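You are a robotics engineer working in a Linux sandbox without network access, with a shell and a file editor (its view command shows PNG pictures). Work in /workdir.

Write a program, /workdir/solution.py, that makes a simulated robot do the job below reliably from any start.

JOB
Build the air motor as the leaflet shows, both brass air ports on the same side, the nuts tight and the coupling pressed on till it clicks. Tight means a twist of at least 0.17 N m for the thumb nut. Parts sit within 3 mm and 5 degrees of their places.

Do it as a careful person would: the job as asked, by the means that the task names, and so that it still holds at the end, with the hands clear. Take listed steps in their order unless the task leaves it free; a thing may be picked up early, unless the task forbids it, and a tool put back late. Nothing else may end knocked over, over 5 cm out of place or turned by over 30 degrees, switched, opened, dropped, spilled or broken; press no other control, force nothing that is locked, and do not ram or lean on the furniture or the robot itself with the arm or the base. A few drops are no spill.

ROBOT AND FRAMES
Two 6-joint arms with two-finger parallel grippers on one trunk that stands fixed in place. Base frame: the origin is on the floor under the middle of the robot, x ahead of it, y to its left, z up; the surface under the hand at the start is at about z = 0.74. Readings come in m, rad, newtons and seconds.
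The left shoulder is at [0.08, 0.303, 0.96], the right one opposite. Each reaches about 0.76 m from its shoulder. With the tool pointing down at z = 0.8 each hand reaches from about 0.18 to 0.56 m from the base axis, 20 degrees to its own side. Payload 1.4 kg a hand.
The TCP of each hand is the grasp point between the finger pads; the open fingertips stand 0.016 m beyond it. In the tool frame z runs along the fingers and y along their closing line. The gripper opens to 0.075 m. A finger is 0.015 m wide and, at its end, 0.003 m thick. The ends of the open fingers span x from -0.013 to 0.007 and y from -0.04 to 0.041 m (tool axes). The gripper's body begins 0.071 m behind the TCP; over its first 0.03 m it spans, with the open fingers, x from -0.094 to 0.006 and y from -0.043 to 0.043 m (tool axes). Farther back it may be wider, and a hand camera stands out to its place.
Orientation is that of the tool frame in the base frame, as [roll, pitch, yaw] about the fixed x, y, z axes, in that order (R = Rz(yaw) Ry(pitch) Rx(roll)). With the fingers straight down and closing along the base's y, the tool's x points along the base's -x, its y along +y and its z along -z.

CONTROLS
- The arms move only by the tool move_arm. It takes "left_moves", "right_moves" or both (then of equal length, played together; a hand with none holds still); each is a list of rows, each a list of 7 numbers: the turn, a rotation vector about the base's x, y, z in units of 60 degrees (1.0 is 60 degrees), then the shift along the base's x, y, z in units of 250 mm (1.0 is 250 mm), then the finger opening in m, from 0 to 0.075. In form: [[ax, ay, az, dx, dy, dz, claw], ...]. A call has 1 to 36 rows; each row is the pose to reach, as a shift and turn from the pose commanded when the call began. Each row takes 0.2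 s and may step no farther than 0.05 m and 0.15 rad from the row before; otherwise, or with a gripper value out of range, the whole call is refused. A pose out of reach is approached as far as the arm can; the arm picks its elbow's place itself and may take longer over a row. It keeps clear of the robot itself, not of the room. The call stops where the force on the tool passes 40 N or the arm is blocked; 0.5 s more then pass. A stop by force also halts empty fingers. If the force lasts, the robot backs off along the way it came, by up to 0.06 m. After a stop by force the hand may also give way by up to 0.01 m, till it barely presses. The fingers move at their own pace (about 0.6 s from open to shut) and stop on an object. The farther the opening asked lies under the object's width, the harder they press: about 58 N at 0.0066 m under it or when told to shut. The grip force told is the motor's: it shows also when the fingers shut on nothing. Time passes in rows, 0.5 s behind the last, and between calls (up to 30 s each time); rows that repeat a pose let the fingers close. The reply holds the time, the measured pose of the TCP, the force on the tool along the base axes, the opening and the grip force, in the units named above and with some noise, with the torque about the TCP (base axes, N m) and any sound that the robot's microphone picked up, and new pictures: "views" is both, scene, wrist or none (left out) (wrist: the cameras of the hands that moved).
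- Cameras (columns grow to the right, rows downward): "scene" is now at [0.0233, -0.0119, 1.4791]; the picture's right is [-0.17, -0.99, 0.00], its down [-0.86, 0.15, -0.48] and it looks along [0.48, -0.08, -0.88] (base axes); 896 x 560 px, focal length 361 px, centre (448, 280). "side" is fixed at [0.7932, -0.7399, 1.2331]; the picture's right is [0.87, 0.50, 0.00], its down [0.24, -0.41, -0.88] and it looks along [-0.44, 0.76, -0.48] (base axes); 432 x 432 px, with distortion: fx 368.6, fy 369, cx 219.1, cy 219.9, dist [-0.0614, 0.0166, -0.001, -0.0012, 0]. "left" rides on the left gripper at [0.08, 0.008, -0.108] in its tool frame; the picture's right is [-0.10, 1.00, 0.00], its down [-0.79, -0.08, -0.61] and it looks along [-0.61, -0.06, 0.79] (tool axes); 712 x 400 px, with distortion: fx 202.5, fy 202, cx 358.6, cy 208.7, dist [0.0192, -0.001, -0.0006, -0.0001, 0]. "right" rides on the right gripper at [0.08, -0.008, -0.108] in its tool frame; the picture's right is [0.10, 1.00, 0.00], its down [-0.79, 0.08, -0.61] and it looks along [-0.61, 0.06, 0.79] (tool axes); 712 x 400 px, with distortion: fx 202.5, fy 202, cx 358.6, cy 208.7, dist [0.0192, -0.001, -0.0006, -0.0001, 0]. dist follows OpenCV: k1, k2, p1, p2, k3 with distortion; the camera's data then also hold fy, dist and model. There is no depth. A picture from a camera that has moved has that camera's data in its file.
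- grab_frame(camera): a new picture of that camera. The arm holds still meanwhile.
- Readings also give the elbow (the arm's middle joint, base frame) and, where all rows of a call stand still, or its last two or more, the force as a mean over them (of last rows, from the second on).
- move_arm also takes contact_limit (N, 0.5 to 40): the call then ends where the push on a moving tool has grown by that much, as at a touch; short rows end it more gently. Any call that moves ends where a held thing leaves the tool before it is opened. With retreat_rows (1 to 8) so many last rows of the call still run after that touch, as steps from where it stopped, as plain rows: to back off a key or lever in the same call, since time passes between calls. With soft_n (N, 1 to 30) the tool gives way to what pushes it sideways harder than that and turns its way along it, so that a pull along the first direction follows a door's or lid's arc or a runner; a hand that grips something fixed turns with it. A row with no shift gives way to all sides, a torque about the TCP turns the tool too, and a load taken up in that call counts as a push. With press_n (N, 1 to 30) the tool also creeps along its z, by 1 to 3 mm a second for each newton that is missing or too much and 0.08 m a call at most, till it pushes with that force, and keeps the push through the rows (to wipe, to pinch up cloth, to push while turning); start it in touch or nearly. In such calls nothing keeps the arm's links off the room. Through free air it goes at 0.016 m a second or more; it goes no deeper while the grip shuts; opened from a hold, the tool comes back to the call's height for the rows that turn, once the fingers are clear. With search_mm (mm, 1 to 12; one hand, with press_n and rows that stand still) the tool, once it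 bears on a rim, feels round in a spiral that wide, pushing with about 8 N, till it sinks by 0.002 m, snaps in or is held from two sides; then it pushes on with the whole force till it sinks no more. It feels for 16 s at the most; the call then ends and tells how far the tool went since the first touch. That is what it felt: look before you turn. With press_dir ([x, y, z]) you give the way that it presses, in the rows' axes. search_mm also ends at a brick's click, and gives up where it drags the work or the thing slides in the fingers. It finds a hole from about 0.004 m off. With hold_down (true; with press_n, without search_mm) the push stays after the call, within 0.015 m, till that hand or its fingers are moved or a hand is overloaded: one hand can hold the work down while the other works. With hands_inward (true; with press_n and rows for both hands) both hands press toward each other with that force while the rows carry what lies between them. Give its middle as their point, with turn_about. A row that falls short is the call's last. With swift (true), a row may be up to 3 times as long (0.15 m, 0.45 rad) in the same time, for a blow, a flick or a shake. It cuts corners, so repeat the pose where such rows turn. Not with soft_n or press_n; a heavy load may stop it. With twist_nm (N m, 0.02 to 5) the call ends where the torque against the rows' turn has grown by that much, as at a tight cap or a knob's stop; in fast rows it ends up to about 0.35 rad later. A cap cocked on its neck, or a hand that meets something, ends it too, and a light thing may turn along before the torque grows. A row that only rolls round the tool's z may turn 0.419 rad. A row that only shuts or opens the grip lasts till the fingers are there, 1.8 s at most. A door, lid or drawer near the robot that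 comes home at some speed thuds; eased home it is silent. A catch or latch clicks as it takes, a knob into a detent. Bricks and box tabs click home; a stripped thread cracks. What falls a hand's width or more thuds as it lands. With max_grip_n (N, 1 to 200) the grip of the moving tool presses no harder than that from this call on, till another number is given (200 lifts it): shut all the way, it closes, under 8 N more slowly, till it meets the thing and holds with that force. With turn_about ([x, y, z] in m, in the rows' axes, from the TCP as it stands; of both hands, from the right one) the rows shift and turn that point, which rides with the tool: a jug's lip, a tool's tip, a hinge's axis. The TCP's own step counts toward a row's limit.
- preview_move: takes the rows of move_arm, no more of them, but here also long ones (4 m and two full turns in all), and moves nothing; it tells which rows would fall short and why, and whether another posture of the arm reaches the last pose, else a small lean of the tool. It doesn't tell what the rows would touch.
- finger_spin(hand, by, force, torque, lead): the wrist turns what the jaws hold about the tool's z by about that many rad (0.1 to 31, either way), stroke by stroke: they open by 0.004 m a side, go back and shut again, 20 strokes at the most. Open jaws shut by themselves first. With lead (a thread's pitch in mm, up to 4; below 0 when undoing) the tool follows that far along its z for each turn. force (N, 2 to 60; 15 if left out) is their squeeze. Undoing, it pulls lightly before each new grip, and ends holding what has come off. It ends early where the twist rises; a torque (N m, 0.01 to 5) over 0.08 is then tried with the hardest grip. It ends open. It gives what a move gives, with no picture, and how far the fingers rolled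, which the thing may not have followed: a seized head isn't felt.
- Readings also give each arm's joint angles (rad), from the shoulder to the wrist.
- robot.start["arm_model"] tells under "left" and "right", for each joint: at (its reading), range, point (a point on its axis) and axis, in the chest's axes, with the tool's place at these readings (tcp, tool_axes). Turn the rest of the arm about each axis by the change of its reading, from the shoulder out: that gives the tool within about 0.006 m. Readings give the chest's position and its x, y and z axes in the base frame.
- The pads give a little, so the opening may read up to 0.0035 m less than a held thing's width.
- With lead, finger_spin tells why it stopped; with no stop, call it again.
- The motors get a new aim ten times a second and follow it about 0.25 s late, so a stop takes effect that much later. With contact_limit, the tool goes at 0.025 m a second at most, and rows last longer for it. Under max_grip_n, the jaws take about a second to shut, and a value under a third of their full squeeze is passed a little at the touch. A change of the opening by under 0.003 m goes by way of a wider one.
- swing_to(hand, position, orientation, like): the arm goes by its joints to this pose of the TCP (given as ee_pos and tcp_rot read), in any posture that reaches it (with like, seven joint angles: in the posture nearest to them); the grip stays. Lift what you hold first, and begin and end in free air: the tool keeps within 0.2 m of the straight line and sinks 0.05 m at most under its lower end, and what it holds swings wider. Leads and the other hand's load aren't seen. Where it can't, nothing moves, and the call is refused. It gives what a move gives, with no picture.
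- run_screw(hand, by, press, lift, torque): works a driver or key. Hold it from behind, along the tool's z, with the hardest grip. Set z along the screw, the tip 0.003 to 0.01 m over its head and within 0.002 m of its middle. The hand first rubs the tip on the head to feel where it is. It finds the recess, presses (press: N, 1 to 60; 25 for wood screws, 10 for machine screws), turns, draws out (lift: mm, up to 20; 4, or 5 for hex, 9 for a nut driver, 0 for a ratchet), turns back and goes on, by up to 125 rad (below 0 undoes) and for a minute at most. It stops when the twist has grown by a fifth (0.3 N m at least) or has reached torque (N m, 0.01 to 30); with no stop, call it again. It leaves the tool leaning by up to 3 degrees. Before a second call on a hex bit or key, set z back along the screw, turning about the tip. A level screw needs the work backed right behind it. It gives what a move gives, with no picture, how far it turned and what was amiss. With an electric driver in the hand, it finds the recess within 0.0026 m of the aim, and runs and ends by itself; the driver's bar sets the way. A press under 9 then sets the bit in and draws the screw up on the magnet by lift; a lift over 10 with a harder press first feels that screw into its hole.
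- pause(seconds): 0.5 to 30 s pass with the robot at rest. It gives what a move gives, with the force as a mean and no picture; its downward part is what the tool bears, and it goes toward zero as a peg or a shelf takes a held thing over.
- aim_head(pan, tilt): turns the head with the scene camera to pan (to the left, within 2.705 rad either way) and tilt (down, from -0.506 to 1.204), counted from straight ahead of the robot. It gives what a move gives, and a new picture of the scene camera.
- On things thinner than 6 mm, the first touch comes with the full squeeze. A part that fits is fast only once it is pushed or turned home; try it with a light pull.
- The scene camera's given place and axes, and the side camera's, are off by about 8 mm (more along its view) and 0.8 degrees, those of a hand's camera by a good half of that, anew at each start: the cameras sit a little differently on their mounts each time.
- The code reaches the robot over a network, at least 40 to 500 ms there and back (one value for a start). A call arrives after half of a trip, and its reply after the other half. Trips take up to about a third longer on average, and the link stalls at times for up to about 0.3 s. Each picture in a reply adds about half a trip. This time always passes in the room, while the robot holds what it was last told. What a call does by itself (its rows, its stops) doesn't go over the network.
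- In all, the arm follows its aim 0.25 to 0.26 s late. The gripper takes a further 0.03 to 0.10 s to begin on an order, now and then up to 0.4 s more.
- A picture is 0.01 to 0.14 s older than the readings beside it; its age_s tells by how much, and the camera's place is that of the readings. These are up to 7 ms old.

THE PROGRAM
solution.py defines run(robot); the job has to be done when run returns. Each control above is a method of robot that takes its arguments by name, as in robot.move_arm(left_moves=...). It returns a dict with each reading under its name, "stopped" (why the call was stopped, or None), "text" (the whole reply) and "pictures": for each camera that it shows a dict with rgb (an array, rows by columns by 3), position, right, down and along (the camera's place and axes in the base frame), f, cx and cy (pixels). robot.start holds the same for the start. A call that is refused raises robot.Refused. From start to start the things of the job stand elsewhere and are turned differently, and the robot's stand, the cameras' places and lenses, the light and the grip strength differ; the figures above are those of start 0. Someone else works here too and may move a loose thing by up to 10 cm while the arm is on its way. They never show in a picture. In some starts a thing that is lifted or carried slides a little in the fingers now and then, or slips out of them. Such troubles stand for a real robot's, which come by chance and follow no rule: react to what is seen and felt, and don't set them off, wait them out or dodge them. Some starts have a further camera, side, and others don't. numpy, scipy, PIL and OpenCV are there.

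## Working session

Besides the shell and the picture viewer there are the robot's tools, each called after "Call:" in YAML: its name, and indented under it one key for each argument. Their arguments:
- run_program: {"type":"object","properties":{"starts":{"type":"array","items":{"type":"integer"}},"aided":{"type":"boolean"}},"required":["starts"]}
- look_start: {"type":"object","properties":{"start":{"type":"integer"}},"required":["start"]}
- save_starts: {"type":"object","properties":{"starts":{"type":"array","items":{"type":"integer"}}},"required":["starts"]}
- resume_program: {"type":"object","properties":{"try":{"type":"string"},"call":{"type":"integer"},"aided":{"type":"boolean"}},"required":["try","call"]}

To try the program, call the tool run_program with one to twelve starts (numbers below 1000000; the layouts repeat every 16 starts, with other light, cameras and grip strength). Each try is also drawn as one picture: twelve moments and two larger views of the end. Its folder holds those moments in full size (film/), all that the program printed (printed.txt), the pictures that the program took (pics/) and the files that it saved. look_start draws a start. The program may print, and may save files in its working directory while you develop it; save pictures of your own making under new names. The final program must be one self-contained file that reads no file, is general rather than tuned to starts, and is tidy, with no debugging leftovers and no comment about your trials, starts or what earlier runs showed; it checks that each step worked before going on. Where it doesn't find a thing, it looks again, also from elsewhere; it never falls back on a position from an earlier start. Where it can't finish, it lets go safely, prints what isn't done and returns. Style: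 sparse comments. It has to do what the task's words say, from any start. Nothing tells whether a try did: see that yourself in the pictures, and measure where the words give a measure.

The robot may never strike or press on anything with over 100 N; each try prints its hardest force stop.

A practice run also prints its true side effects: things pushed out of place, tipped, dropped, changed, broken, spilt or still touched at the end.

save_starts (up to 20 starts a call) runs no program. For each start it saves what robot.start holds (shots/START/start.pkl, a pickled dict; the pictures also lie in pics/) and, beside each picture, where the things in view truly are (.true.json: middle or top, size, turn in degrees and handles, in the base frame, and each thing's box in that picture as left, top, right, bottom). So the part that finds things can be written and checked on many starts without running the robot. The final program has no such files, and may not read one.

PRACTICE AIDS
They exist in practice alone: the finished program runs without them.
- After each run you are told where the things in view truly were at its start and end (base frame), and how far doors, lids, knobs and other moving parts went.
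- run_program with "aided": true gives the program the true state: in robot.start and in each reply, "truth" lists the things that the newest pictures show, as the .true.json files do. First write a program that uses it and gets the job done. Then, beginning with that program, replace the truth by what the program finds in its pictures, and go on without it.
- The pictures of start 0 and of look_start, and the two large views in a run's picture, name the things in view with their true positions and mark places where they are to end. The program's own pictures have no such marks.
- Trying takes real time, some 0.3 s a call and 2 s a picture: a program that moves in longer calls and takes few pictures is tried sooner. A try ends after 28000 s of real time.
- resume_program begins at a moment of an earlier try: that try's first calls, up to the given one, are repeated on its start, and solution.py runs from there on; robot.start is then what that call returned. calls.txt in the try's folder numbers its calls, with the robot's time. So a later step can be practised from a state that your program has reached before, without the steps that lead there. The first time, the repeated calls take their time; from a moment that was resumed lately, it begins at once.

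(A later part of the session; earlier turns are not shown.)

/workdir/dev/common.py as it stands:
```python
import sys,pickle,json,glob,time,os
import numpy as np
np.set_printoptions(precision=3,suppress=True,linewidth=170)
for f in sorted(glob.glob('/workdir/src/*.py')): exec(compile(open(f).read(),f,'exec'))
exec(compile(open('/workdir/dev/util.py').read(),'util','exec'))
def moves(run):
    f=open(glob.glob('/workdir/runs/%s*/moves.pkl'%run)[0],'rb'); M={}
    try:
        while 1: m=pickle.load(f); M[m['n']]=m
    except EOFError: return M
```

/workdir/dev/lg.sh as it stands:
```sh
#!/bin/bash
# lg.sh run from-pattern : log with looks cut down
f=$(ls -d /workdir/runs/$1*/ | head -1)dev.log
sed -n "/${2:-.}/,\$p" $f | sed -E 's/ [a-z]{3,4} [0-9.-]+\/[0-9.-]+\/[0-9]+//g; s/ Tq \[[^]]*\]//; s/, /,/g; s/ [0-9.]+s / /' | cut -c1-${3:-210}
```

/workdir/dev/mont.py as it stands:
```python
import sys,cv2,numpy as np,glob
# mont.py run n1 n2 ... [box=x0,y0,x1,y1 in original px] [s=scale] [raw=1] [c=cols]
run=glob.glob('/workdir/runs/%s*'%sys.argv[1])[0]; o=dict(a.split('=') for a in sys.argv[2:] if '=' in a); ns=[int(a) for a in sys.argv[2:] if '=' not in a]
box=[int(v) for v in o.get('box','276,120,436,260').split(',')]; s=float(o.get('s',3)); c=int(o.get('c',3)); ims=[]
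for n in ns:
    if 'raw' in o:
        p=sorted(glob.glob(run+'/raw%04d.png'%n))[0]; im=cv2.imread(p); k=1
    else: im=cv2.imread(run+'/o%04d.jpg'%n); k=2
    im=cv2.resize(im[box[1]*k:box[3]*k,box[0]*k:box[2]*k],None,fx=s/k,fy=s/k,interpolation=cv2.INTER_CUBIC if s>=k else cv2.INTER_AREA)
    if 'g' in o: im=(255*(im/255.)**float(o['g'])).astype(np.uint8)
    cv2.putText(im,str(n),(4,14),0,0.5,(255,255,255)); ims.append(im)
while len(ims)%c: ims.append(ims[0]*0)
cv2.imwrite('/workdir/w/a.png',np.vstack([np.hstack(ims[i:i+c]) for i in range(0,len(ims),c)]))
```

Call:
run_program:
  starts: [1,3,9,10,13,6]
  aided: true

```text
start 1: the program ran to its end; ended at 93 s after 30 calls; force stops 0; side effects: none; picture: runs/030_start1/film.png
truly, at the start (base frame, m): motor base middle [0.563, 0.148, 0.781], turned -137.0 degrees; motor cylinder middle [0.368, 0.055, 0.76], turned -166.0 degrees; slotted rotor middle [0.362, 0.214, 0.779], turned 114.0 degrees; end plate middle [0.439, -0.362, 0.747], turned 23.0 degrees; ball bearing middle [0.522, 0.313, 0.765], turned -82.0 degrees; ball bearing middle [0.525, 0.245, 0.77], turned -90.0 degrees; fibre vane middle [0.52, -0.05, 0.765], turned 0.0 degrees; fibre vane middle [0.52, -0.09, 0.765], turned 0.0 degrees; fibre vane middle [0.52, -0.13, 0.765], turned 0.0 degrees; fibre vane middle [0.52, -0.17, 0.765], turned 0.0 degrees; thumb nut middle [0.53, 0.041, 0.753], turned -114.0 degrees; thumb nut middle [0.41, -0.084, 0.753], turned -117.0 degrees; drive coupling middle [0.631, 0.292, 0.756], turned 84.0 degrees
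truly, at the end (base frame, m): motor base middle [0.563, 0.148, 0.781], turned -137.0 degrees; motor cylinder middle [0.368, 0.055, 0.76], turned -166.0 degrees; slotted rotor middle [0.362, 0.214, 0.779], turned 114.0 degrees; end plate middle [0.439, -0.362, 0.747], turned 23.0 degrees; ball bearing middle [0.522, 0.313, 0.765], turned -82.0 degrees; ball bearing middle [0.525, 0.245, 0.77], turned -90.0 degrees; fibre vane middle [0.52, -0.05, 0.765], turned 0.0 degrees; fibre vane middle [0.52, -0.09, 0.765], turned 0.0 degrees; fibre vane middle [0.52, -0.13, 0.765], turned 0.0 degrees; fibre vane middle [0.52, -0.17, 0.765], turned 0.0 degrees; thumb nut middle [0.53, 0.041, 0.753], turned -114.0 degrees; thumb nut middle [0.41, -0.084, 0.753], turned -117.0 degrees; drive coupling middle [0.631, 0.292, 0.756], turned 84.0 degrees; leaflet middle [0.756, 0.014, 0.873], turned -99.0 degrees

start 3: the program ran to its end; ended at 94 s after 31 calls; force stops 0; side effects: none; picture: runs/030_start3/film.png
truly, at the start (base frame, m): motor base middle [0.469, 0.176, 0.781], turned -123.0 degrees; motor cylinder middle [0.357, 0.1, 0.76], turned 72.0 degrees; slotted rotor middle [0.384, 0.301, 0.779], turned 124.0 degrees; end plate middle [0.501, -0.305, 0.747], turned -34.0 degrees; ball bearing middle [0.569, 0.261, 0.765], turned -87.0 degrees; ball bearing middle [0.575, 0.195, 0.77], turned -90.0 degrees; fibre vane middle [0.57, -0.1, 0.765], turned 0.0 degrees; fibre vane middle [0.57, -0.14, 0.765], turned 0.0 degrees; fibre vane middle [0.57, -0.18, 0.765], turned 0.0 degrees; fibre vane middle [0.57, -0.22, 0.765], turned 0.0 degrees; thumb nut middle [0.411, -0.13, 0.753], turned 176.0 degrees; thumb nut middle [0.505, -0.138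, 0.753], turned -20.0 degrees; drive coupling middle [0.759, 0.297, 0.756], turned 156.0 degrees
truly, at the end (base frame, m): motor base middle [0.469, 0.176, 0.781], turned -123.0 degrees; motor cylinder middle [0.357, 0.1, 0.76], turned 72.0 degrees; slotted rotor middle [0.384, 0.301, 0.779], turned 124.0 degrees; end plate middle [0.501, -0.305, 0.747], turned -34.0 degrees; ball bearing middle [0.569, 0.261, 0.765], turned -87.0 degrees; ball bearing middle [0.575, 0.195, 0.77], turned -90.0 degrees; fibre vane middle [0.57, -0.1, 0.765], turned 0.0 degrees; fibre vane middle [0.57, -0.14, 0.765], turned 0.0 degrees; fibre vane middle [0.57, -0.18, 0.765], turned 0.0 degrees; fibre vane middle [0.57, -0.22, 0.765], turned 0.0 degrees; thumb nut middle [0.411, -0.13, 0.753], turned 176.0 degrees; thumb nut middle [0.505, -0.138, 0.753], turned -20.0 degrees; drive coupling middle [0.759, 0.297, 0.756], turned 156.0 degrees; leaflet middle [0.761, -0.063, 0.873], turned -87.0 degrees

start 9: the program ran to its end; ended at 106 s after 35 calls; force stops 0; side effects: none; picture: runs/030_start9/film.png
truly, at the start (base frame, m): motor base middle [0.583, -0.276, 0.781], turned 114.0 degrees; motor cylinder middle [0.368, -0.187, 0.76], turned -91.0 degrees; slotted rotor middle [0.589, 0.004, 0.779], turned -167.0 degrees; end plate middle [0.437, -0.417, 0.747], turned 158.0 degrees; ball bearing middle [0.53, 0.114, 0.76], turned -96.0 degrees; ball bearing middle [0.525, 0.045, 0.77], turned -90.0 degrees; fibre vane middle [0.52, -0.25, 0.765], turned 0.0 degrees; fibre vane middle [0.52, -0.29, 0.765], turned 0.0 degrees; fibre vane middle [0.52, -0.33, 0.765], turned 0.0 degrees; fibre vane middle [0.52, -0.37, 0.765], turned 0.0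 degrees; thumb nut middle [0.257, -0.292, 0.753], turned -161.0 degrees; thumb nut middle [0.464, -0.099, 0.753], turned 123.0 degrees; drive coupling middle [0.423, 0.04, 0.756], turned 1.0 degrees
truly, at the end (base frame, m): motor base middle [0.583, -0.276, 0.781], turned 114.0 degrees; motor cylinder middle [0.368, -0.187, 0.76], turned -91.0 degrees; slotted rotor middle [0.589, 0.004, 0.779], turned -167.0 degrees; end plate middle [0.437, -0.417, 0.747], turned 158.0 degrees; ball bearing middle [0.53, 0.114, 0.76], turned -96.0 degrees; ball bearing middle [0.525, 0.045, 0.77], turned -90.0 degrees; fibre vane middle [0.52, -0.25, 0.765], turned 0.0 degrees; fibre vane middle [0.52, -0.29, 0.765], turned 0.0 degrees; fibre vane middle [0.52, -0.33, 0.765], turned 0.0 degrees; fibre vane middle [0.52, -0.37, 0.765], turned 0.0 degrees; thumb nut middle [0.257, -0.292, 0.753], turned -161.0 degrees; thumb nut middle [0.464, -0.099, 0.753], turned 123.0 degrees; drive coupling middle [0.423, 0.04, 0.756], turned 1.0 degrees; leaflet middle [0.785, -0.136, 0.873], turned -101.0 degrees

start 10: the program ran to its end; ended at 70 s after 26 calls; force stops 0; side effects: none; picture: runs/030_start10/film.png
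truly, at the start (base frame, m): motor base middle [0.415, 0.008, 0.781], turned -118.0 degrees; motor cylinder middle [0.325, 0.196, 0.76], turned -126.0 degrees; slotted rotor middle [0.487, 0.294, 0.779], turned -174.0 degrees; end plate middle [0.461, 0.124, 0.747], turned -92.0 degrees; ball bearing middle [0.354, 0.389, 0.76], turned -40.0 degrees; ball bearing middle [0.41, 0.332, 0.77], turned -45.0 degrees; fibre vane middle [0.615, 0.12, 0.765], turned 45.0 degrees; fibre vane middle [0.643, 0.092, 0.765], turned 45.0 degrees; fibre vane middle [0.672, 0.063, 0.765], turned 45.0 degrees; fibre vane middle [0.7, 0.035, 0.765], turned 45.0 degrees; thumb nut middle [0.561, -0.199, 0.753], turned -33.0 degrees; thumb nut middle [0.634, 0.186, 0.753], turned -35.0 degrees; drive coupling middle [0.42, 0.217, 0.756], turned 22.0 degrees; leaflet middle [0.633, 0.397, 0.873], turned -44.0 degrees
truly, at the end (base frame, m): motor base middle [0.415, 0.008, 0.781], turned -118.0 degrees; motor cylinder middle [0.325, 0.196, 0.76], turned -126.0 degrees; slotted rotor middle [0.487, 0.294, 0.779], turned -174.0 degrees; end plate middle [0.461, 0.124, 0.747], turned -92.0 degrees; ball bearing middle [0.354, 0.389, 0.76], turned -40.0 degrees; ball bearing middle [0.41, 0.332, 0.77], turned -45.0 degrees; fibre vane middle [0.615, 0.12, 0.765], turned 45.0 degrees; fibre vane middle [0.643, 0.092, 0.765], turned 45.0 degrees; fibre vane middle [0.672, 0.063, 0.765], turned 45.0 degrees; fibre vane middle [0.7, 0.035, 0.765], turned 45.0 degrees; thumb nut middle [0.561, -0.199, 0.753], turned -33.0 degrees; thumb nut middle [0.634, 0.186, 0.753], turned -35.0 degrees; drive coupling middle [0.42, 0.217, 0.756], turned 22.0 degrees; leaflet middle [0.633, 0.397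, 0.873], turned -44.0 degrees

start 13: the program ran to its end; ended at 82 s after 30 calls; force stops 0; side effects: none; picture: runs/030_start13/film.png
truly, at the start (base frame, m): motor base middle [0.522, 0.094, 0.781], turned -121.0 degrees; motor cylinder middle [0.413, 0.268, 0.76], turned -79.0 degrees; slotted rotor middle [0.623, 0.336, 0.779], turned 121.0 degrees; end plate middle [0.315, -0.152, 0.747], turned -126.0 degrees; ball bearing middle [0.521, 0.287, 0.76], turned -94.0 degrees; ball bearing middle [0.527, 0.212, 0.765], turned -93.0 degrees; fibre vane middle [0.52, -0.1, 0.765], turned 0.0 degrees; fibre vane middle [0.52, -0.14, 0.765], turned 0.0 degrees; fibre vane middle [0.52, -0.18, 0.765], turned 0.0 degrees; fibre vane middle [0.52, -0.22, 0.765], turned 0.0 degrees; thumb nut middle [0.588, -0.206, 0.753], turned 85.0 degrees; thumb nut middle [0.58, -0.113, 0.753], turned 32.0 degrees; drive coupling middle [0.303, 0.168, 0.756], turned 154.0 degrees
truly, at the end (base frame, m): motor base middle [0.522, 0.094, 0.781], turned -121.0 degrees; motor cylinder middle [0.413, 0.268, 0.76], turned -79.0 degrees; slotted rotor middle [0.623, 0.336, 0.779], turned 121.0 degrees; end plate middle [0.315, -0.152, 0.747], turned -126.0 degrees; ball bearing middle [0.521, 0.287, 0.76], turned -94.0 degrees; ball bearing middle [0.527, 0.212, 0.765], turned -93.0 degrees; fibre vane middle [0.52, -0.1, 0.765], turned 0.0 degrees; fibre vane middle [0.52, -0.14, 0.765], turned 0.0 degrees; fibre vane middle [0.52, -0.18, 0.765], turned 0.0 degrees; fibre vane middle [0.52, -0.22, 0.765], turned 0.0 degrees; thumb nut middle [0.588, -0.206, 0.753], turned 85.0 degrees; thumb nut middle [0.58, -0.113, 0.753], turned 32.0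 degrees; drive coupling middle [0.303, 0.168, 0.756], turned 154.0 degrees; leaflet middle [0.779, 0.052, 0.873], turned -92.0 degrees

start 6: the program ran to its end; ended at 89 s after 27 calls; force stops 0; side effects: none; picture: runs/030_start6/film.png
truly, at the start (base frame, m): motor base middle [0.691, 0.292, 0.781], turned -123.0 degrees; motor cylinder middle [0.451, 0.045, 0.76], turned -160.0 degrees; slotted rotor middle [0.433, 0.223, 0.779], turned 90.0 degrees; end plate middle [0.267, -0.016, 0.747], turned 77.0 degrees; ball bearing middle [0.525, 0.234, 0.76], turned -92.0 degrees; ball bearing middle [0.525, 0.145, 0.77], turned -90.0 degrees; fibre vane middle [0.52, -0.15, 0.765], turned 0.0 degrees; fibre vane middle [0.52, -0.19, 0.765], turned 0.0 degrees; fibre vane middle [0.52, -0.23, 0.765], turned 0.0 degrees; fibre vane middle [0.52, -0.27, 0.765], turned 0.0 degrees; thumb nut middle [0.334, -0.184, 0.753], turned 69.0 degrees; thumb nut middle [0.587, -0.335, 0.753], turned -92.0 degrees; drive coupling middle [0.338, 0.042, 0.756], turned -179.0 degrees
truly, at the end (base frame, m): motor base middle [0.691, 0.292, 0.781], turned -123.0 degrees; motor cylinder middle [0.451, 0.045, 0.76], turned -160.0 degrees; slotted rotor middle [0.433, 0.223, 0.779], turned 90.0 degrees; end plate middle [0.267, -0.016, 0.747], turned 77.0 degrees; ball bearing middle [0.525, 0.234, 0.76], turned -92.0 degrees; ball bearing middle [0.525, 0.145, 0.77], turned -90.0 degrees; fibre vane middle [0.52, -0.15, 0.765], turned 0.0 degrees; fibre vane middle [0.52, -0.19, 0.765], turned 0.0 degrees; fibre vane middle [0.52, -0.23, 0.765], turned 0.0 degrees; fibre vane middle [0.52, -0.27, 0.765], turned 0.0 degrees; thumb nut middle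 [0.334, -0.184, 0.753], turned 69.0 degrees; thumb nut middle [0.587, -0.335, 0.753], turned -92.0 degrees; drive coupling middle [0.338, 0.042, 0.756], turned -179.0 degrees; leaflet middle [0.694, -0.018, 0.873], turned -94.0 degrees
```

```bash
cd /workdir && for s in 1 3 9 10 13 6; do echo "== $s"; grep -E "bearing \[|FLIP|FOUND|MOVED|MISS|^ *[0-9]+ +[0-9.]+     [a-z]" runs/030_start$s/dev.log | grep -v " port [bc]" | cut -c1-150; done
```

```text
== 1
   5   22.6   look r 3.0s nut 0.92/0.78/2 roto 0.92/0.21/0 bear 0.84/0.24/1 base 0.90/0.41/1 coup 0.87/0.53/0 MISS cylinder | dcyl [2.8, 19.4, -15.7, 
  16   51.3   FLIP base -46.61657055638339
  26   82.2   bearing [524.3, 244.6, 766.2] yaw 0.0 lean 3.8
  30   93.1   bearing [524.8, 244.5, 765.1] yaw 0.1 lean 6.6
  30   93.1     cylinder [367.6, 52.9, 740.0] yaw -165.8 lean 0.2 port 42 Ecy[-0.8, -0.6, -0.0] z0-40 y0
  30   93.1     plate [438.6, -364.6, 740.0] yaw 23.1 lean 0.1 port 0 Epl[-0.4, -2.6, 0.0] z0-14 y0
  30   93.1     nut [529.4, 40.5, 740.0] yaw -0.0 lean 0.0 port 0 Enu[-0.6, -0.5, -0.0] z0-26
  30   93.1     nut [409.8, -84.7, 740.0] yaw 0.0 lean 0.0 port 0 Enu[-0.2, -0.7, -0.0] z0-26
  30   93.1     coupling [631.1, 291.7, 740.1] yaw 0.0 lean 0.0 port 0 Eco[0.1, -0.3, 0.1] z0-32
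  30   93.1     bearing [524.5, 244.7, 766.0] yaw 0.1 lean 0.0 port 0 Ebe[-0.5, -0.3, -0.0] z26-34
  30   93.1     bearing [524.4, 244.1, 766.0] yaw 0.1 lean 0.0 port 0 Ebe[-0.6, -0.9, -0.0] z26-34
  30   93.1     bearing rack [524.5, 299.6, 740.0] yaw 0.1 lean 0.2 port 0 
  30   93.1     vane rack [520.0, -111.7, 740.0] yaw 0.1 lean 0.1 port 0 
  30   93.1     base [563.9, 146.3, 739.9] yaw -136.4 lean 0.2 port 177 Eba[-0.3, -0.6, -0.1] z0-82 y1
  30   93.1     rotor [361.4, 214.2, 739.9] yaw 23.9 lean 0.1 port 0 Ero[-0.6, 0.2, -0.5] z0-77 y-0
  30   93.1     vane [520.2, -171.9, 746.0] yaw 0.0 lean 0.4 port 0 Eva[0.2, -1.8, 0.5] z6-45 y0
  30   93.1     vane [520.1, -131.5, 746.0] yaw 0.2 lean 0.0 port 0 Eva[0.1, -1.5, 0.5] z6-45 y0
  30   93.1     vane [520.0, -91.5, 746.0] yaw 0.2 lean 0.5 port 0 Eva[0.0, -1.4, 0.5] z6-45 y0
  30   93.1     vane [519.9, -51.4, 746.1] yaw 0.1 lean 0.7 port 0 Eva[-0.1, -1.2, 0.6] z6-45 y0
== 3
  27   81.3   bearing [574.3, 192.3, 766.5] yaw 0.0 lean 3.0
  31   92.8   bearing [569.3, 256.7, 761.7] yaw 2.9 lean 28.0
  31   92.8     cylinder [354.5, 98.2, 739.9] yaw 72.3 lean 0.3 port 30 Ecy[-1.2, -2.2, -0.1] z0-40 y0
  31   92.8     plate [499.2, -309.9, 740.0] yaw 146.3 lean 0.1 port 0 Epl[-1.8, -4.9, -0.0] z0-14 y0
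  31   92.8     nut [503.7, -142.1, 740.0] yaw -0.0 lean 0.0 port 0 Enu[-1.3, -4.1, 0.0] z0-26
  31   92.8     nut [409.4, -133.1, 740.0] yaw -0.0 lean 0.0 port 0 Enu[-1.6, -3.1, -0.0] z0-26
  31   92.8     coupling [759.5, 293.8, 740.1] yaw 0.0 lean 0.0 port 0 Eco[0.5, -3.3, 0.1] z0-32
  31   92.8     bearing [574.5, 192.0, 766.0] yaw 0.1 lean 0.0 port 0 Ebe[-0.5, -3.0, -0.0] z26-34
  31   92.8     bearing [569.3, 256.7, 761.7] yaw 2.9 lean 28.0 port 0 Ebe[-0.2, -2.5, 0.3] z15-36 t28
  31   92.8     bearing rack [574.7, 247.0, 740.0] yaw -0.0 lean 0.1 port 0 
  31   92.8     vane rack [569.3, -164.7, 739.9] yaw 0.0 lean 0.2 port 0 
  31   92.8     base [469.3, 172.2, 740.0] yaw -123.1 lean 0.2 port 119 Eba[-1.1, -3.0, -0.1] z0-82 y-0
  31   92.8     rotor [383.8, 299.2, 739.8] yaw 33.8 lean 0.2 port 0 Ero[-0.4, -1.8, -0.6] z0-77 y-0
  31   92.8     vane [569.4, -224.8, 745.9] yaw -0.3 lean 0.4 port 0 Eva[-0.7, -4.7, 0.4] z6-45 y-0
  31   92.8     vane [569.3, -184.5, 745.9] yaw 0.3 lean 0.2 port 0 Eva[-0.7, -4.5, 0.4] z6-45 y0
  31   92.8     vane [569.5, -144.4, 746.0] yaw 0.2 lean 0.3 port 0 Eva[-0.5, -4.3, 0.5] z6-45 y0
  31   92.8     vane [569.5, -104.3, 746.0] yaw 0.0 lean 0.4 port 0 Eva[-0.5, -4.1, 0.5] z6-45 y0
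== 9
  20   64.6   FLIP base -25.164275926010568
  31   94.2   bearing [522.7, 40.8, 766.2] yaw -0.0 lean 3.3
  35  105.6   bearing [528.5, 110.1, 755.9] yaw 0.0 lean 0.7
  35  105.6     cylinder [365.0, -191.1, 739.9] yaw -90.9 lean 0.0 port 84 Ecy[-4.5, -4.1, -0.1] z0-40 y0
  35  105.6     plate [430.8, -422.6, 739.9] yaw 158.0 lean 0.2 port 0 Epl[-6.2, -5.6, -0.1] z0-14 y-0
  35  105.6     nut [251.4, -296.0, 740.0] yaw -0.0 lean 0.0 port 0 Enu[-5.6, -4.0, -0.0] z0-26
  35  105.6     nut [461.1, -103.0, 740.0] yaw 0.0 lean 0.0 port 0 Enu[-2.9, -4.0, -0.0] z0-26
  35  105.6     coupling [421.0, 36.1, 740.1] yaw 0.0 lean 0.0 port 0 Eco[-2.0, -3.9, 0.1] z0-32
  35  105.6     bearing [528.5, 110.0, 756.0] yaw 0.0 lean 0.0 port 0 Ebe[-1.5, -4.0, -0.0] z16-24
  35  105.6     bearing [522.9, 40.6, 766.0] yaw 0.0 lean 0.0 port 0 Ebe[-2.1, -4.4, -0.0] z26-34
  35  105.6     bearing rack [523.3, 95.9, 740.0] yaw -0.5 lean 0.0 port 0 
  35  105.6     vane rack [514.9, -316.0, 740.0] yaw -0.4 lean 0.1 port 0 
  35  105.6     base [577.5, -282.3, 739.9] yaw 113.8 lean 0.2 port 35 Eba[-4.2, -5.9, -0.1] z0-82 y-0
  35  105.6     rotor [586.8, -0.8, 739.8] yaw 12.4 lean 0.2 port 0 Ero[-2.4, -4.8, -0.6] z0-77 y-1
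  35  105.6     vane [514.6, -376.0, 745.9] yaw -0.7 lean 0.1 port 0 Eva[-5.4, -6.1, 0.4] z6-45 y-1
  35  105.6     vane [514.8, -336.0, 746.0] yaw -0.5 lean 0.2 port 0 Eva[-5.1, -6.0, 0.5] z6-45 y-0
  35  105.6     vane [515.0, -295.9, 746.1] yaw -0.3 lean 0.3 port 0 Eva[-5.0, -5.9, 0.6] z6-45 y-0
  35  105.6     vane [515.3, -255.8, 746.1] yaw -0.0 lean 0.3 port 0 Eva[-4.6, -5.7, 0.6] z6-45 y-0
== 10
  10   33.6   FLIP base -71.47373076513989
  22   58.8   bearing [415.7, 335.8, 765.8] yaw 0.0 lean 1.6
  26   69.3   bearing [361.0, 392.6, 756.1] yaw -0.0 lean 0.1
  26   69.3     cylinder [330.8, 198.2, 740.0] yaw -125.8 lean 0.7 port 43 Ecy[4.4, 2.9, -0.0] z0-40 y0
  26   69.3     plate [465.6, 126.1, 740.0] yaw 87.5 lean 0.2 port 0 Epl[4.6, 2.0, -0.0] z0-14 y-1
  26   69.3     nut [639.0, 186.9, 740.0] yaw -0.0 lean 0.0 port 0 Enu[5.0, 0.9, 0.0] z0-26
  26   69.3     nut [561.6, -197.7, 740.0] yaw 0.0 lean 0.0 port 0 Enu[0.6, 1.3, -0.0] z0-26
  26   69.3     coupling [425.0, 219.8, 740.1] yaw 0.0 lean 0.0 port 0 Eco[5.0, 2.8, 0.1] z0-32
  26   69.3     bearing [361.0, 392.7, 756.0] yaw -0.0 lean 0.0 port 0 Ebe[7.0, 3.7, 0.0] z16-24
  26   69.3     bearing [416.6, 335.2, 766.0] yaw 0.0 lean 0.0 port 0 Ebe[6.6, 3.2, -0.0] z26-34
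  26   69.3     bearing rack [378.0, 374.7, 740.0] yaw 44.5 lean 0.3 port 0 
  26   69.3     vane rack [661.8, 77.9, 740.0] yaw 44.4 lean 0.1 port 0 
  26   69.3     base [419.2, 10.1, 740.0] yaw -118.5 lean 0.3 port 99 Eba[2.7, 2.7, -0.0] z0-82 y-1
  26   69.3     rotor [493.6, 296.8, 739.7] yaw 5.2 lean 0.3 port 0 Ero[6.5, 2.6, -0.7] z0-77 y-1
  26   69.3     vane [703.8, 34.9, 746.0] yaw 44.4 lean 0.1 port 0 Eva[3.8, -0.1, 0.5] z6-45 y-1
  26   69.3     vane [675.9, 63.5, 746.0] yaw 44.4 lean 0.5 port 0 Eva[4.0, 0.4, 0.5] z6-45 y-1
  26   69.3     vane [647.9, 92.1, 746.0] yaw 44.3 lean 0.4 port 0 Eva[4.9, -0.0, 0.5] z6-45 y-1
  26   69.3     vane [619.8, 120.7, 746.0] yaw 44.3 lean 0.2 port 0 Eva[4.8, 0.7, 0.5] z6-45 y-1
== 13
  15   43.7   FLIP base -66.42275383718734
  26   71.4   bearing [529.1, 208.1, 761.6] yaw -2.3 lean 28.3
  30   82.2   bearing [524.1, 284.6, 756.0] yaw 0.0 lean 2.7
  30   82.2     cylinder [417.0, 267.2, 740.0] yaw -78.9 lean 0.1 port 137 Ecy[2.5, -1.2, -0.0] z0-40 y0
  30   82.2     plate [316.5, -154.6, 740.0] yaw 53.9 lean 0.0 port 0 Epl[1.5, -2.6, -0.0] z0-14 y-0
  30   82.2     nut [590.1, -209.7, 740.0] yaw 0.0 lean 0.0 port 0 Enu[2.1, -3.7, 0.0] z0-26
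  30   82.2     nut [582.5, -116.2, 740.0] yaw 0.0 lean 0.0 port 0 Enu[2.5, -3.2, 0.0] z0-26
  30   82.2     coupling [305.6, 167.0, 740.0] yaw 0.0 lean 0.0 port 0 Eco[2.6, -1.0, 0.0] z0-32
  30   82.2     bearing [524.1, 284.7, 756.0] yaw 0.1 lean 0.0 port 0 Ebe[3.1, -2.3, -0.0] z16-24
  30   82.2     bearing [528.9, 208.3, 761.5] yaw -2.4 lean 28.2 port 0 Ebe[2.3, -1.9, 0.0] z15-35 t27
  30   82.2     bearing rack [527.9, 247.8, 740.0] yaw -0.2 lean 0.1 port 0 
  30   82.2     vane rack [522.4, -163.4, 740.0] yaw -0.0 lean 0.1 port 0 
  30   82.2     base [526.0, 90.9, 740.0] yaw -120.8 lean 0.2 port 196 Eba[2.7, -2.4, -0.0] z0-82 y0
  30   82.2     rotor [626.2, 333.5, 739.8] yaw 30.8 lean 0.1 port 0 Ero[3.1, -2.5, -0.6] z0-77 y-0
  30   82.2     vane [522.3, -223.6, 745.9] yaw -0.4 lean 0.2 port 0 Eva[2.3, -3.5, 0.4] z6-45 y-0
  30   82.2     vane [522.3, -183.3, 745.9] yaw 0.3 lean 0.1 port 0 Eva[2.2, -3.3, 0.4] z6-45 y0
  30   82.2     vane [522.4, -143.3, 746.0] yaw 0.4 lean 0.5 port 0 Eva[2.4, -3.1, 0.5] z6-45 y0
  30   82.2     vane [522.3, -103.3, 746.1] yaw 0.2 lean 0.5 port 0 Eva[2.3, -3.1, 0.6] z6-45 y0
== 6
  23   75.3   bearing [525.0, 141.7, 765.7] yaw -0.0 lean 3.3
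  27   88.4   bearing [525.7, 229.8, 755.9] yaw 0.0 lean 2.6
  27   88.4     cylinder [451.4, 40.1, 739.9] yaw -160.7 lean 0.1 port 203 Ecy[-0.1, -3.4, -0.1] z0-40 y-1
  27   88.4     plate [265.5, -19.3, 740.0] yaw 76.8 lean 0.1 port 0 Epl[-1.5, -3.3, -0.0] z0-14 y-0
  27   88.4     nut [585.4, -341.6, 740.0] yaw 0.0 lean 0.0 port 0 Enu[-1.6, -6.6, 0.0] z0-26
  27   88.4     nut [331.7, -188.0, 740.0] yaw 0.0 lean 0.0 port 0 Enu[-2.3, -4.0, -0.0] z0-26
  27   88.4     coupling [336.5, 38.7, 740.0] yaw 0.0 lean 0.0 port 0 Eco[-1.5, -3.3, 0.0] z0-32
  27   88.4     bearing [525.7, 229.8, 756.0] yaw 0.0 lean 0.0 port 0 Ebe[0.7, -4.2, -0.0] z16-24
  27   88.4     bearing [525.1, 141.4, 766.0] yaw 0.0 lean 0.0 port 0 Ebe[0.1, -3.6, 0.0] z26-34
  27   88.4     bearing rack [525.5, 196.7, 740.0] yaw -0.2 lean 0.1 port 0 
  27   88.4     vane rack [518.5, -215.3, 740.0] yaw -0.1 lean 0.1 port 0 
  27   88.4     base [692.8, 287.0, 739.9] yaw -123.7 lean 0.0 port 118 Eba[0.6, -4.2, -0.1] z0-82 y-1
  27   88.4     rotor [433.6, 220.7, 739.9] yaw 0.0 lean 0.2 port 0 Ero[0.5, -2.4, -0.5] z0-77 y0
  27   88.4     vane [518.4, -275.5, 745.9] yaw -0.3 lean 0.1 port 0 Eva[-1.6, -5.5, 0.4] z6-45 y-0
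  27   88.4     vane [518.5, -235.1, 746.0] yaw 0.1 lean 0.0 port 0 Eva[-1.5, -5.1, 0.5] z6-45 y0
  27   88.4     vane [518.6, -195.0, 746.0] yaw 0.2 lean 0.7 port 0 Eva[-1.4, -4.8, 0.5] z6-45 y0
  27   88.4     vane [518.6, -155.0, 746.1] yaw 0.2 lean 1.0 port 0 Eva[-1.3, -4.7, 0.6] z6-45 y0
```

```bash
cd /workdir && grep -h " port [bc]" runs/030_start*/dev.log | cut -c1-80 | paste - - | sed 's/  */ /g' | head -70
```

```text
 3 8.1 port cylinder 1 brass 29 expected 23 pixel 1.8	 3 8.1 port cylinder -1 brass 0 expected 23 pixel 1.8
 3 8.1 port base 1 brass 0 expected 16 pixel 2.1	 3 8.1 port base -1 brass 37 expected 32 pixel 2.0
 5 22.6 port base 1 brass 0 expected 8 pixel 1.7	 5 22.6 port base -1 brass 9 expected 15 pixel 1.7
 7 28.2 port cylinder 1 brass 0 expected 0 pixel 0.9	 7 28.2 port cylinder -1 brass 0 expected 74 pixel 0.6
 11 38.3 port base 1 brass 0 expected 23 pixel 1.6	 11 38.3 port base -1 brass 0 expected 5 pixel 1.5
 13 42.5 port cylinder 1 brass 0 expected 0 pixel 1.1	 13 42.5 port cylinder -1 brass 0 expected 78 pixel 0.9
 16 51.3 port base 1 brass 0 expected 3 pixel 0.9	 16 51.3 port base -1 brass 91 expected 45 pixel 0.7
 19 62.6 port base 1 brass 92 expected 37 pixel 1.0	 19 62.6 port base -1 brass 0 expected 2 pixel 0.9
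 22 72.9 port base 1 brass 127 expected 63 pixel 1.0	 22 72.9 port base -1 brass 0 expected 0 pixel 1.2
 24 76.6 port base 1 brass 110 expected 60 pixel 1.0	 24 76.6 port base -1 brass 0 expected 0 pixel 1.2
 28 87.7 port base 1 brass 113 expected 60 pixel 0.9	 28 87.7 port base -1 brass 0 expected 0 pixel 1.2
 3 8.1 port cylinder 1 brass 46 expected 34 pixel 1.8	 3 8.1 port cylinder -1 brass 0 expected 9 pixel 1.9
 3 8.1 port base 1 brass 0 expected 17 pixel 2.0	 3 8.1 port base -1 brass 49 expected 42 pixel 2.0
 5 20.9 port cylinder 1 brass 95 expected 50 pixel 0.6	 5 20.9 port cylinder -1 brass 0 expected 0 pixel 0.8
 5 20.9 port base 1 brass 0 expected 0 pixel 1.6	 5 20.9 port base -1 brass 92 expected 60 pixel 1.3
 10 33.6 port base 1 brass 0 expected 0 pixel 0.9	 10 33.6 port base -1 brass 87 expected 50 pixel 0.6
 14 41.5 port base 1 brass 102 expected 45 pixel 0.7	 14 41.5 port base -1 brass 0 expected 0 pixel 1.0
 3 8.0 port cylinder 1 brass 111 expected 68 pixel 2.1	 3 8.0 port cylinder -1 brass 0 expected 0 pixel 2.2
 3 8.0 port base 1 brass 0 expected 16 pixel 2.4	 3 8.0 port base -1 brass 34 expected 42 pixel 2.3
 4 18.6 port cylinder 1 brass 96 expected 68 pixel 2.2	 4 18.6 port cylinder -1 brass 0 expected 0 pixel 2.3
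 6 23.7 port cylinder 1 brass 103 expected 66 pixel 0.6	 6 23.7 port cylinder -1 brass 0 expected 0 pixel 0.9
 6 23.7 port base 1 brass 0 expected 0 pixel 1.6	 6 23.7 port base -1 brass 98 expected 64 pixel 1.3
 10 31.6 port base 1 brass 0 expected 12 pixel 1.3	 10 31.6 port base -1 brass 35 expected 8 pixel 1.1
 12 36.1 port cylinder 1 brass 71 expected 56 pixel 2.1	 12 36.1 port cylinder -1 brass 0 expected 0 pixel 2.4
 15 43.7 port cylinder 1 brass 68 expected 11 pixel 0.8	 15 43.7 port cylinder -1 brass 0 expected 11 pixel 1.1
 15 43.7 port base 1 brass 0 expected 15 pixel 0.8	 15 43.7 port base -1 brass 50 expected 16 pixel 0.7
 17 47.9 port cylinder 1 brass 100 expected 73 pixel 1.3	 17 47.9 port cylinder -1 brass 0 expected 0 pixel 1.5
 17 47.9 port base 1 brass 142 expected 51 pixel 0.9	 17 47.9 port base -1 brass 0 expected 0 pixel 0.9
 20 58.2 port base 1 brass 134 expected 56 pixel 0.8	 20 58.2 port base -1 brass 0 expected 0 pixel 1.0
 24 65.4 port base 1 brass 115 expected 56 pixel 0.8	 24 65.4 port base -1 brass 0 expected 0 pixel 1.0
 26 71.4 port cylinder 1 brass 0 expected 0 pixel 0.6	 26 71.4 port cylinder -1 brass 0 expected 16 pixel 0.8
 28 76.7 port base 1 brass 159 expected 56 pixel 0.8	 28 76.7 port base -1 brass 0 expected 0 pixel 1.0
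 3 6.1 port cylinder 1 brass 0 expected 0 pixel 1.8	 3 6.1 port cylinder -1 brass 0 expected 54 pixel 1.7
 3 6.1 port base 1 brass 24 expected 35 pixel 1.9	 3 6.1 port base -1 brass 0 expected 10 pixel 2.0
 5 20.4 port cylinder 1 brass 0 expected 0 pixel 0.9	 5 20.4 port cylinder -1 brass 0 expected 71 pixel 0.6
 5 20.4 port base 1 brass 97 expected 51 pixel 0.9	 5 20.4 port base -1 brass 0 expected 0 pixel 1.2
 7 26.3 port cylinder 1 brass 0 expected 0 pixel 0.8	 7 26.3 port cylinder -1 brass 0 expected 46 pixel 0.7
 7 26.3 port base 1 brass 26 expected 27 pixel 1.4	 7 26.3 port base -1 brass 0 expected 6 pixel 1.5
 17 56.7 port base 1 brass 83 expected 50 pixel 0.6	 17 56.7 port base -1 brass 0 expected 3 pixel 0.9
 23 70.1 port base 1 brass 107 expected 64 pixel 1.1	 23 70.1 port base -1 brass 0 expected 0 pixel 1.3
 23 70.1 port cylinder 1 brass 0 expected 0 pixel 0.8	 23 70.1 port cylinder -1 brass 0 expected 0 pixel 0.5
 3 7.6 port cylinder 1 brass 15 expected 30 pixel 2.3	 3 7.6 port cylinder -1 brass 0 expected 17 pixel 2.3
 3 7.6 port base 1 brass 7 expected 37 pixel 2.7	 3 7.6 port base -1 brass 0 expected 14 pixel 2.8
 5 23.2 port cylinder 1 brass 0 expected 4 pixel 0.9	 5 23.2 port cylinder -1 brass 0 expected 28 pixel 0.7
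 5 23.2 port base 1 brass 0 expected 15 pixel 2.4	 5 23.2 port base -1 brass 0 expected 6 pixel 2.5
 7 29.7 port cylinder 1 brass 0 expected 0 pixel 0.9	 7 29.7 port cylinder -1 brass 0 expected 75 pixel 0.6
 7 29.7 port base 1 brass 4 expected 7 pixel 1.5	 7 29.7 port base -1 brass 0 expected 9 pixel 1.3
 13 46.2 port cylinder 1 brass 0 expected 0 pixel 1.8	 13 46.2 port cylinder -1 brass 0 expected 51 pixel 1.8
 15 52.0 port cylinder 1 brass 197 expected 89 pixel 0.6	 15 52.0 port cylinder -1 brass 0 expected 0 pixel 0.8
 15 52.0 port base 1 brass 69 expected 45 pixel 1.3	 15 52.0 port base -1 brass 0 expected 0 pixel 1.6
 17 57.3 port cylinder 1 brass 178 expected 94 pixel 1.0	 17 57.3 port cylinder -1 brass 0 expected 0 pixel 1.2
 17 57.3 port base 1 brass 47 expected 51 pixel 1.8	 17 57.3 port base -1 brass 0 expected 0 pixel 2.1
 19 62.9 port base 1 brass 83 expected 43 pixel 0.7	 19 62.9 port base -1 brass 0 expected 8 pixel 0.9
 21 68.5 port cylinder 1 brass 93 expected 31 pixel 0.6	 21 68.5 port cylinder -1 brass 0 expected 0 pixel 0.8
 21 68.5 port base 1 brass 71 expected 39 pixel 1.1	 21 68.5 port base -1 brass 0 expected 0 pixel 1.4
 23 75.3 port base 1 brass 0 expected 15 pixel 1.8	 23 75.3 port base -1 brass 0 expected 8 pixel 1.9
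 25 81.6 port cylinder 1 brass 228 expected 94 pixel 0.6	 25 81.6 port cylinder -1 brass 0 expected 0 pixel 0.7
 25 81.6 port base 1 brass 62 expected 49 pixel 1.4	 25 81.6 port base -1 brass 0 expected 0 pixel 1.7
 27 88.4 port base 1 brass 12 expected 23 pixel 1.5	 27 88.4 port base -1 brass 0 expected 9 pixel 1.5
 3 6.2 port cylinder 1 brass 108 expected 60 pixel 2.1	 3 6.2 port cylinder -1 brass 0 expected 0 pixel 2.2
 3 6.2 port base 1 brass 0 expected 39 pixel 2.4	 3 6.2 port base -1 brass 0 expected 6 pixel 2.5
 5 22.9 port cylinder 1 brass 74 expected 45 pixel 0.7	 5 22.9 port cylinder -1 brass 0 expected 0 pixel 0.9
 5 22.9 port base 1 brass 5 expected 33 pixel 1.7	 5 22.9 port base -1 brass 0 expected 2 pixel 1.7
 8 33.3 port base 1 brass 0 expected 65 pixel 1.2	 8 33.3 port base -1 brass 0 expected 0 pixel 1.4
 10 36.9 port base 1 brass 44 expected 58 pixel 1.0	 10 36.9 port base -1 brass 0 expected 0 pixel 1.2
 12 40.9 port base 1 brass 0 expected 48 pixel 0.7	 12 40.9 port base -1 brass 0 expected 3 pixel 0.9
 14 45.7 port cylinder 1 brass 0 expected 0 pixel 0.9	 14 45.7 port cylinder -1 brass 0 expected 62 pixel 1.0
 14 45.7 port base 1 brass 0 expected 33 pixel 0.7	 14 45.7 port base -1 brass 0 expected 11 pixel 0.9
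 16 53.1 port base 1 brass 0 expected 15 pixel 0.8	 16 53.1 port base -1 brass 22 expected 15 pixel 0.8
 18 59.6 port base 1 brass 0 expected 50 pixel 0.7	 18 59.6 port base -1 brass 0 expected 3 pixel 1.0
```

```bash
cd /workdir && cut -c1-220 runs/030_start1/dev.log | grep -v " port [bc]" | head -40; ls runs/030_start1; python3 dev/mont.py 030_start1 3 box=300,100,620,330 s=3 c=1
```

```text
   3    8.1   look h 6.1s cyli* 0.93/0.65/2 plat* 0.89/0.94/0 bear* 0.82/0.58/9 bear* 0.81/0.59/0 base* 0.90/0.70/0 nut* 0.82/0.72/0 nut* 0.92/0.70/0 roto* 0.86/0.32/0 coup* 0.92/0.55/0 vane* 0.82/0.43/0 bear* 0.85/0.56/
   5   22.6   look r 3.0s nut 0.92/0.78/2 roto 0.92/0.21/0 bear 0.84/0.24/1 base 0.90/0.41/1 coup 0.87/0.53/0 MISS cylinder | dcyl [2.8, 19.4, -15.7, 2.5, -4.0, 1.1] Ecy[-0.4, -0.9, -0.0] z0-40 y0
   7   28.2   look r 1.6s cyli* 0.88/0.91/2 bear 0.86/0.40/1 roto 0.88/0.18/0 coup 0.90/0.62/0 bear 0.81/0.33/2  | dcyl [-0.7, -1.3, 0.8, -0.8, 0.0, 0.3] Ecy[-0.3, -1.4, -0.0] z0-40 y1
   9   34.5   look r 0.7s plat* 0.86/0.95/2 vane 0.82/0.37/2  | dpla [-5.4, 0.2, 0.5, -0.7, 0.3, -0.3] Epl[0.9, -3.1, 0.0] z0-14 y0
  11   38.3   look r 1.1s bear 0.82/0.31/1 nut 0.93/0.79/1 base 0.88/0.49/1 vane* 0.81/0.26/6 coup 0.83/0.42/0 bear 0.83/0.37/0  | dvan [-1.4, 1.8, -0.6, 0.2, 0.1, 0.1] 
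  11   38.3   look r 0.8s vane* 0.93/0.70/0 vane* 0.92/0.62/0 vane* 0.97/0.64/0 vane* 0.96/0.63/1  | dvan [0.0, -0.3, 0.2, -0.4, 0.1, -0.1] Eva[1.0, -1.9, 0.5] z6-45 y0 Eva[0.8, -1.5, 0.5] z6-45 y0
  13   42.5   look r 1.4s cyli 0.94/0.90/1 nut* 0.88/0.86/1 roto 0.86/0.20/1 bear 0.81/0.20/0 nut 0.92/0.66/0 coup 0.92/0.51/0  | dnut [0.3, 0.1, -0.6, -0.0, 0.0, 0.1] Enu[-0.1, -0.9, -0.0] z0-26
  16   51.3   look l 1.6s base* 0.68/0.57/2 nut 0.79/0.86/3 coup 0.75/0.66/2 vane 0.59/0.35/1 vane 0.82/0.64/0 vane 0.82/0.52/0  | dbas [3.9, 8.7, -12.6, 3.1, -0.0, -1.8] Eba[1.5, -2.1, -0.0] z0-82 y-179
  16   51.3   FLIP base -46.61657055638339
  19   62.6   look r 1.4s base 0.89/0.41/0 bear 0.92/0.39/0 roto* 0.83/0.28/1 coup 0.89/0.63/0 bear 0.89/0.37/1  | drot [-0.2, -0.5, 0.0, -0.1, 0.1, -0.1] Ero[-1.4, 0.5, -0.5] z0-77 y-0
  22   72.9   look l 1.9s bear 0.69/0.44/4 base 0.86/0.46/2 nut 0.84/0.83/1 coup 0.79/0.59/0 bear* 0.78/0.26/3  | dbea [0.1, 0.0, -0.8, 0.3, 0.2, 0.1] 
  22   72.9   look l 0.6s bear* 0.78/0.26/1  | dbea [-0.1, -0.1, 0.2, 0.0, 0.0, 0.2] 
  24   76.6   look l 2.1s bear 0.71/0.46/0 base 0.82/0.44/1 nut 0.85/0.80/1 coup 0.75/0.59/0 bear 0.80/0.50/0 
  24   76.6   look l 0.8s bear* 0.74/0.46/0  | dbea [0.3, -0.1, -0.4, -1.5, 3.1, 0.0] Ebe[-0.2, 0.1, -0.3] z26-34
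  26   82.2   look l 1.6s bear 0.76/0.46/0 coup 0.78/0.60/0 bear 0.73/0.28/1 
  26   82.2   look l 1.0s bear* 0.78/0.45/0  | dbea [-0.1, -0.4, 0.3, -1.5, -1.4, 0.0] Ebe[-0.6, -0.2, 0.1] z26-34
  26   82.2   bearing [524.3, 244.6, 766.2] yaw 0.0 lean 3.8
  28   87.7   look l 0.9s bear 0.66/0.47/1 base 0.82/0.44/1 nut 0.83/0.81/0 coup 0.75/0.60/0 bear 0.79/0.52/1 
  28   87.7   look l 0.9s bear* 0.73/0.51/2  | dbea [-7.8, -1.6, 6.2, 7.4, 3.7, 0.2] Ebe[2.6, -1.3, -1.9] z26-34
  30   93.1   look l 0.6s bear 0.73/0.45/0 coup 0.78/0.60/0 bear 0.74/0.28/1 
  30   93.1   look l 0.3s bear* 0.69/0.45/1  | dbea [-0.9, -0.4, 0.3, -6.5, -0.9, 0.1] Ebe[-0.3, -0.1, -1.0] z26-34
  30   93.1   bearing [524.8, 244.5, 765.1] yaw 0.1 lean 6.6
  30   93.1 CHECKPOINT 30 survey
  30   93.1     cylinder [367.6, 52.9, 740.0] yaw -165.8 lean 0.2 port 42 Ecy[-0.8, -0.6, -0.0] z0-40 y0
  30   93.1     plate [438.6, -364.6, 740.0] yaw 23.1 lean 0.1 port 0 Epl[-0.4, -2.6, 0.0] z0-14 y0
  30   93.1     nut [529.4, 40.5, 740.0] yaw -0.0 lean 0.0 port 0 Enu[-0.6, -0.5, -0.0] z0-26
  30   93.1     nut [409.8, -84.7, 740.0] yaw 0.0 lean 0.0 port 0 Enu[-0.2, -0.7, -0.0] z0-26
  30   93.1     coupling [631.1, 291.7, 740.1] yaw 0.0 lean 0.0 port 0 Eco[0.1, -0.3, 0.1] z0-32
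  30   93.1     bearing [524.5, 244.7, 766.0] yaw 0.1 lean 0.0 port 0 Ebe[-0.5, -0.3, -0.0] z26-34
  30   93.1     bearing [524.4, 244.1, 766.0] yaw 0.1 lean 0.0 port 0 Ebe[-0.6, -0.9, -0.0] z26-34
  30   93.1     bearing rack [524.5, 299.6, 740.0] yaw 0.1 lean 0.2 port 0 
  30   93.1     vane rack [520.0, -111.7, 740.0] yaw 0.1 lean 0.1 port 0 
  30   93.1     base [563.9, 146.3, 739.9] yaw -136.4 lean 0.2 port 177 Eba[-0.3, -0.6, -0.1] z0-82 y1
  30   93.1     rotor [361.4, 214.2, 739.9] yaw 23.9 lean 0.1 port 0 Ero[-0.6, 0.2, -0.5] z0-77 y-0
  30   93.1     vane [520.2, -171.9, 746.0] yaw 0.0 lean 0.4 port 0 Eva[0.2, -1.8, 0.5] z6-45 y0
  30   93.1     vane [520.1, -131.5, 746.0] yaw 0.2 lean 0.0 port 0 Eva[0.1, -1.5, 0.5] z6-45 y0
  30   93.1     vane [520.0, -91.5, 746.0] yaw 0.2 lean 0.5 port 0 Eva[0.0, -1.4, 0.5] z6-45 y0
  30   93.1     vane [519.9, -51.4, 746.1] yaw 0.1 lean 0.7 port 0 Eva[-0.1, -1.2, 0.6] z6-45 y0
calls.txt
ck30.pkl
dev.log
film
film.png
moves.pkl
o0003.jpg
o0005.jpg
o0007.jpg
o0009.jpg
o0011.jpg
o0013.jpg
o0016.jpg
o0019.jpg
o0022.jpg
o0024.jpg
o0026.jpg
o0028.jpg
o0030.jpg
pics
printed.txt
solution.py
```

View /workdir/w/a.png

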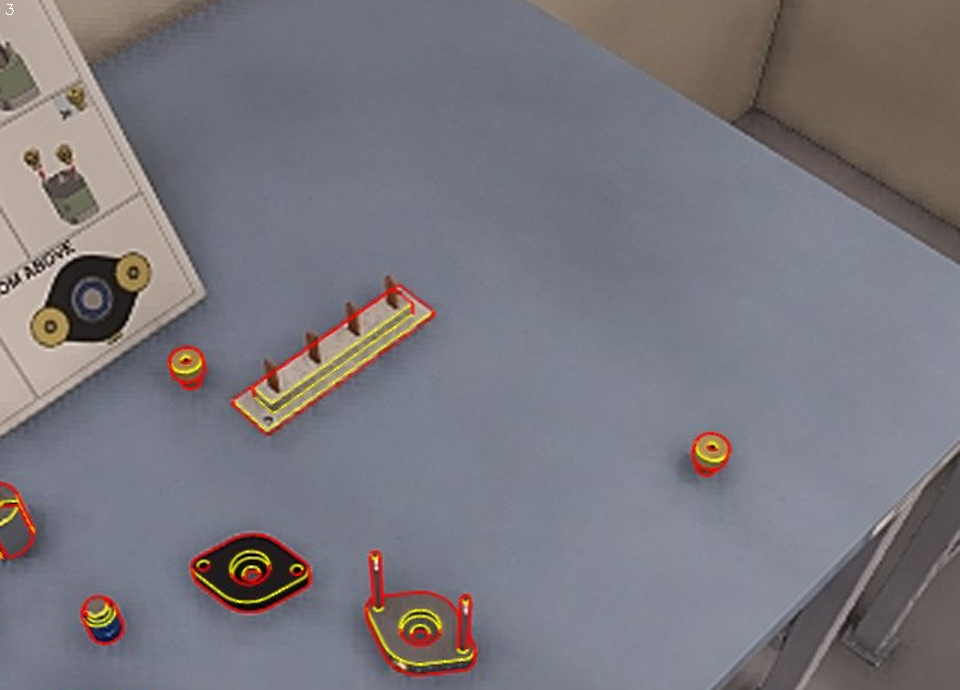

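```bash
cd /workdir && sed -i "s#run=glob.glob('/workdir/runs/%s\*'%sys.argv\[1\])\[0\]#run=sorted(glob.glob('/workdir/runs/%s*'%sys.argv[1]))[0]#" dev/mont.py && sed -i "s#f=open(glob.glob('/workdir/runs/%s\*/moves.pkl'%run)\[0\]#f=open(sorted(glob.glob('/workdir/runs/%s*/moves.pkl'%run),key=len)[0]#" dev/common.py && sed -i 's#f=$(ls -d /workdir/runs/$1\*/ | head -1)dev.log#f=$(ls -d /workdir/runs/$1* | head -1)/dev.log#' dev/lg.sh && python3 dev/mont.py 030_start1 3 box=200,170,480,330 s=3.5 c=1
```

```text
(no output)
```

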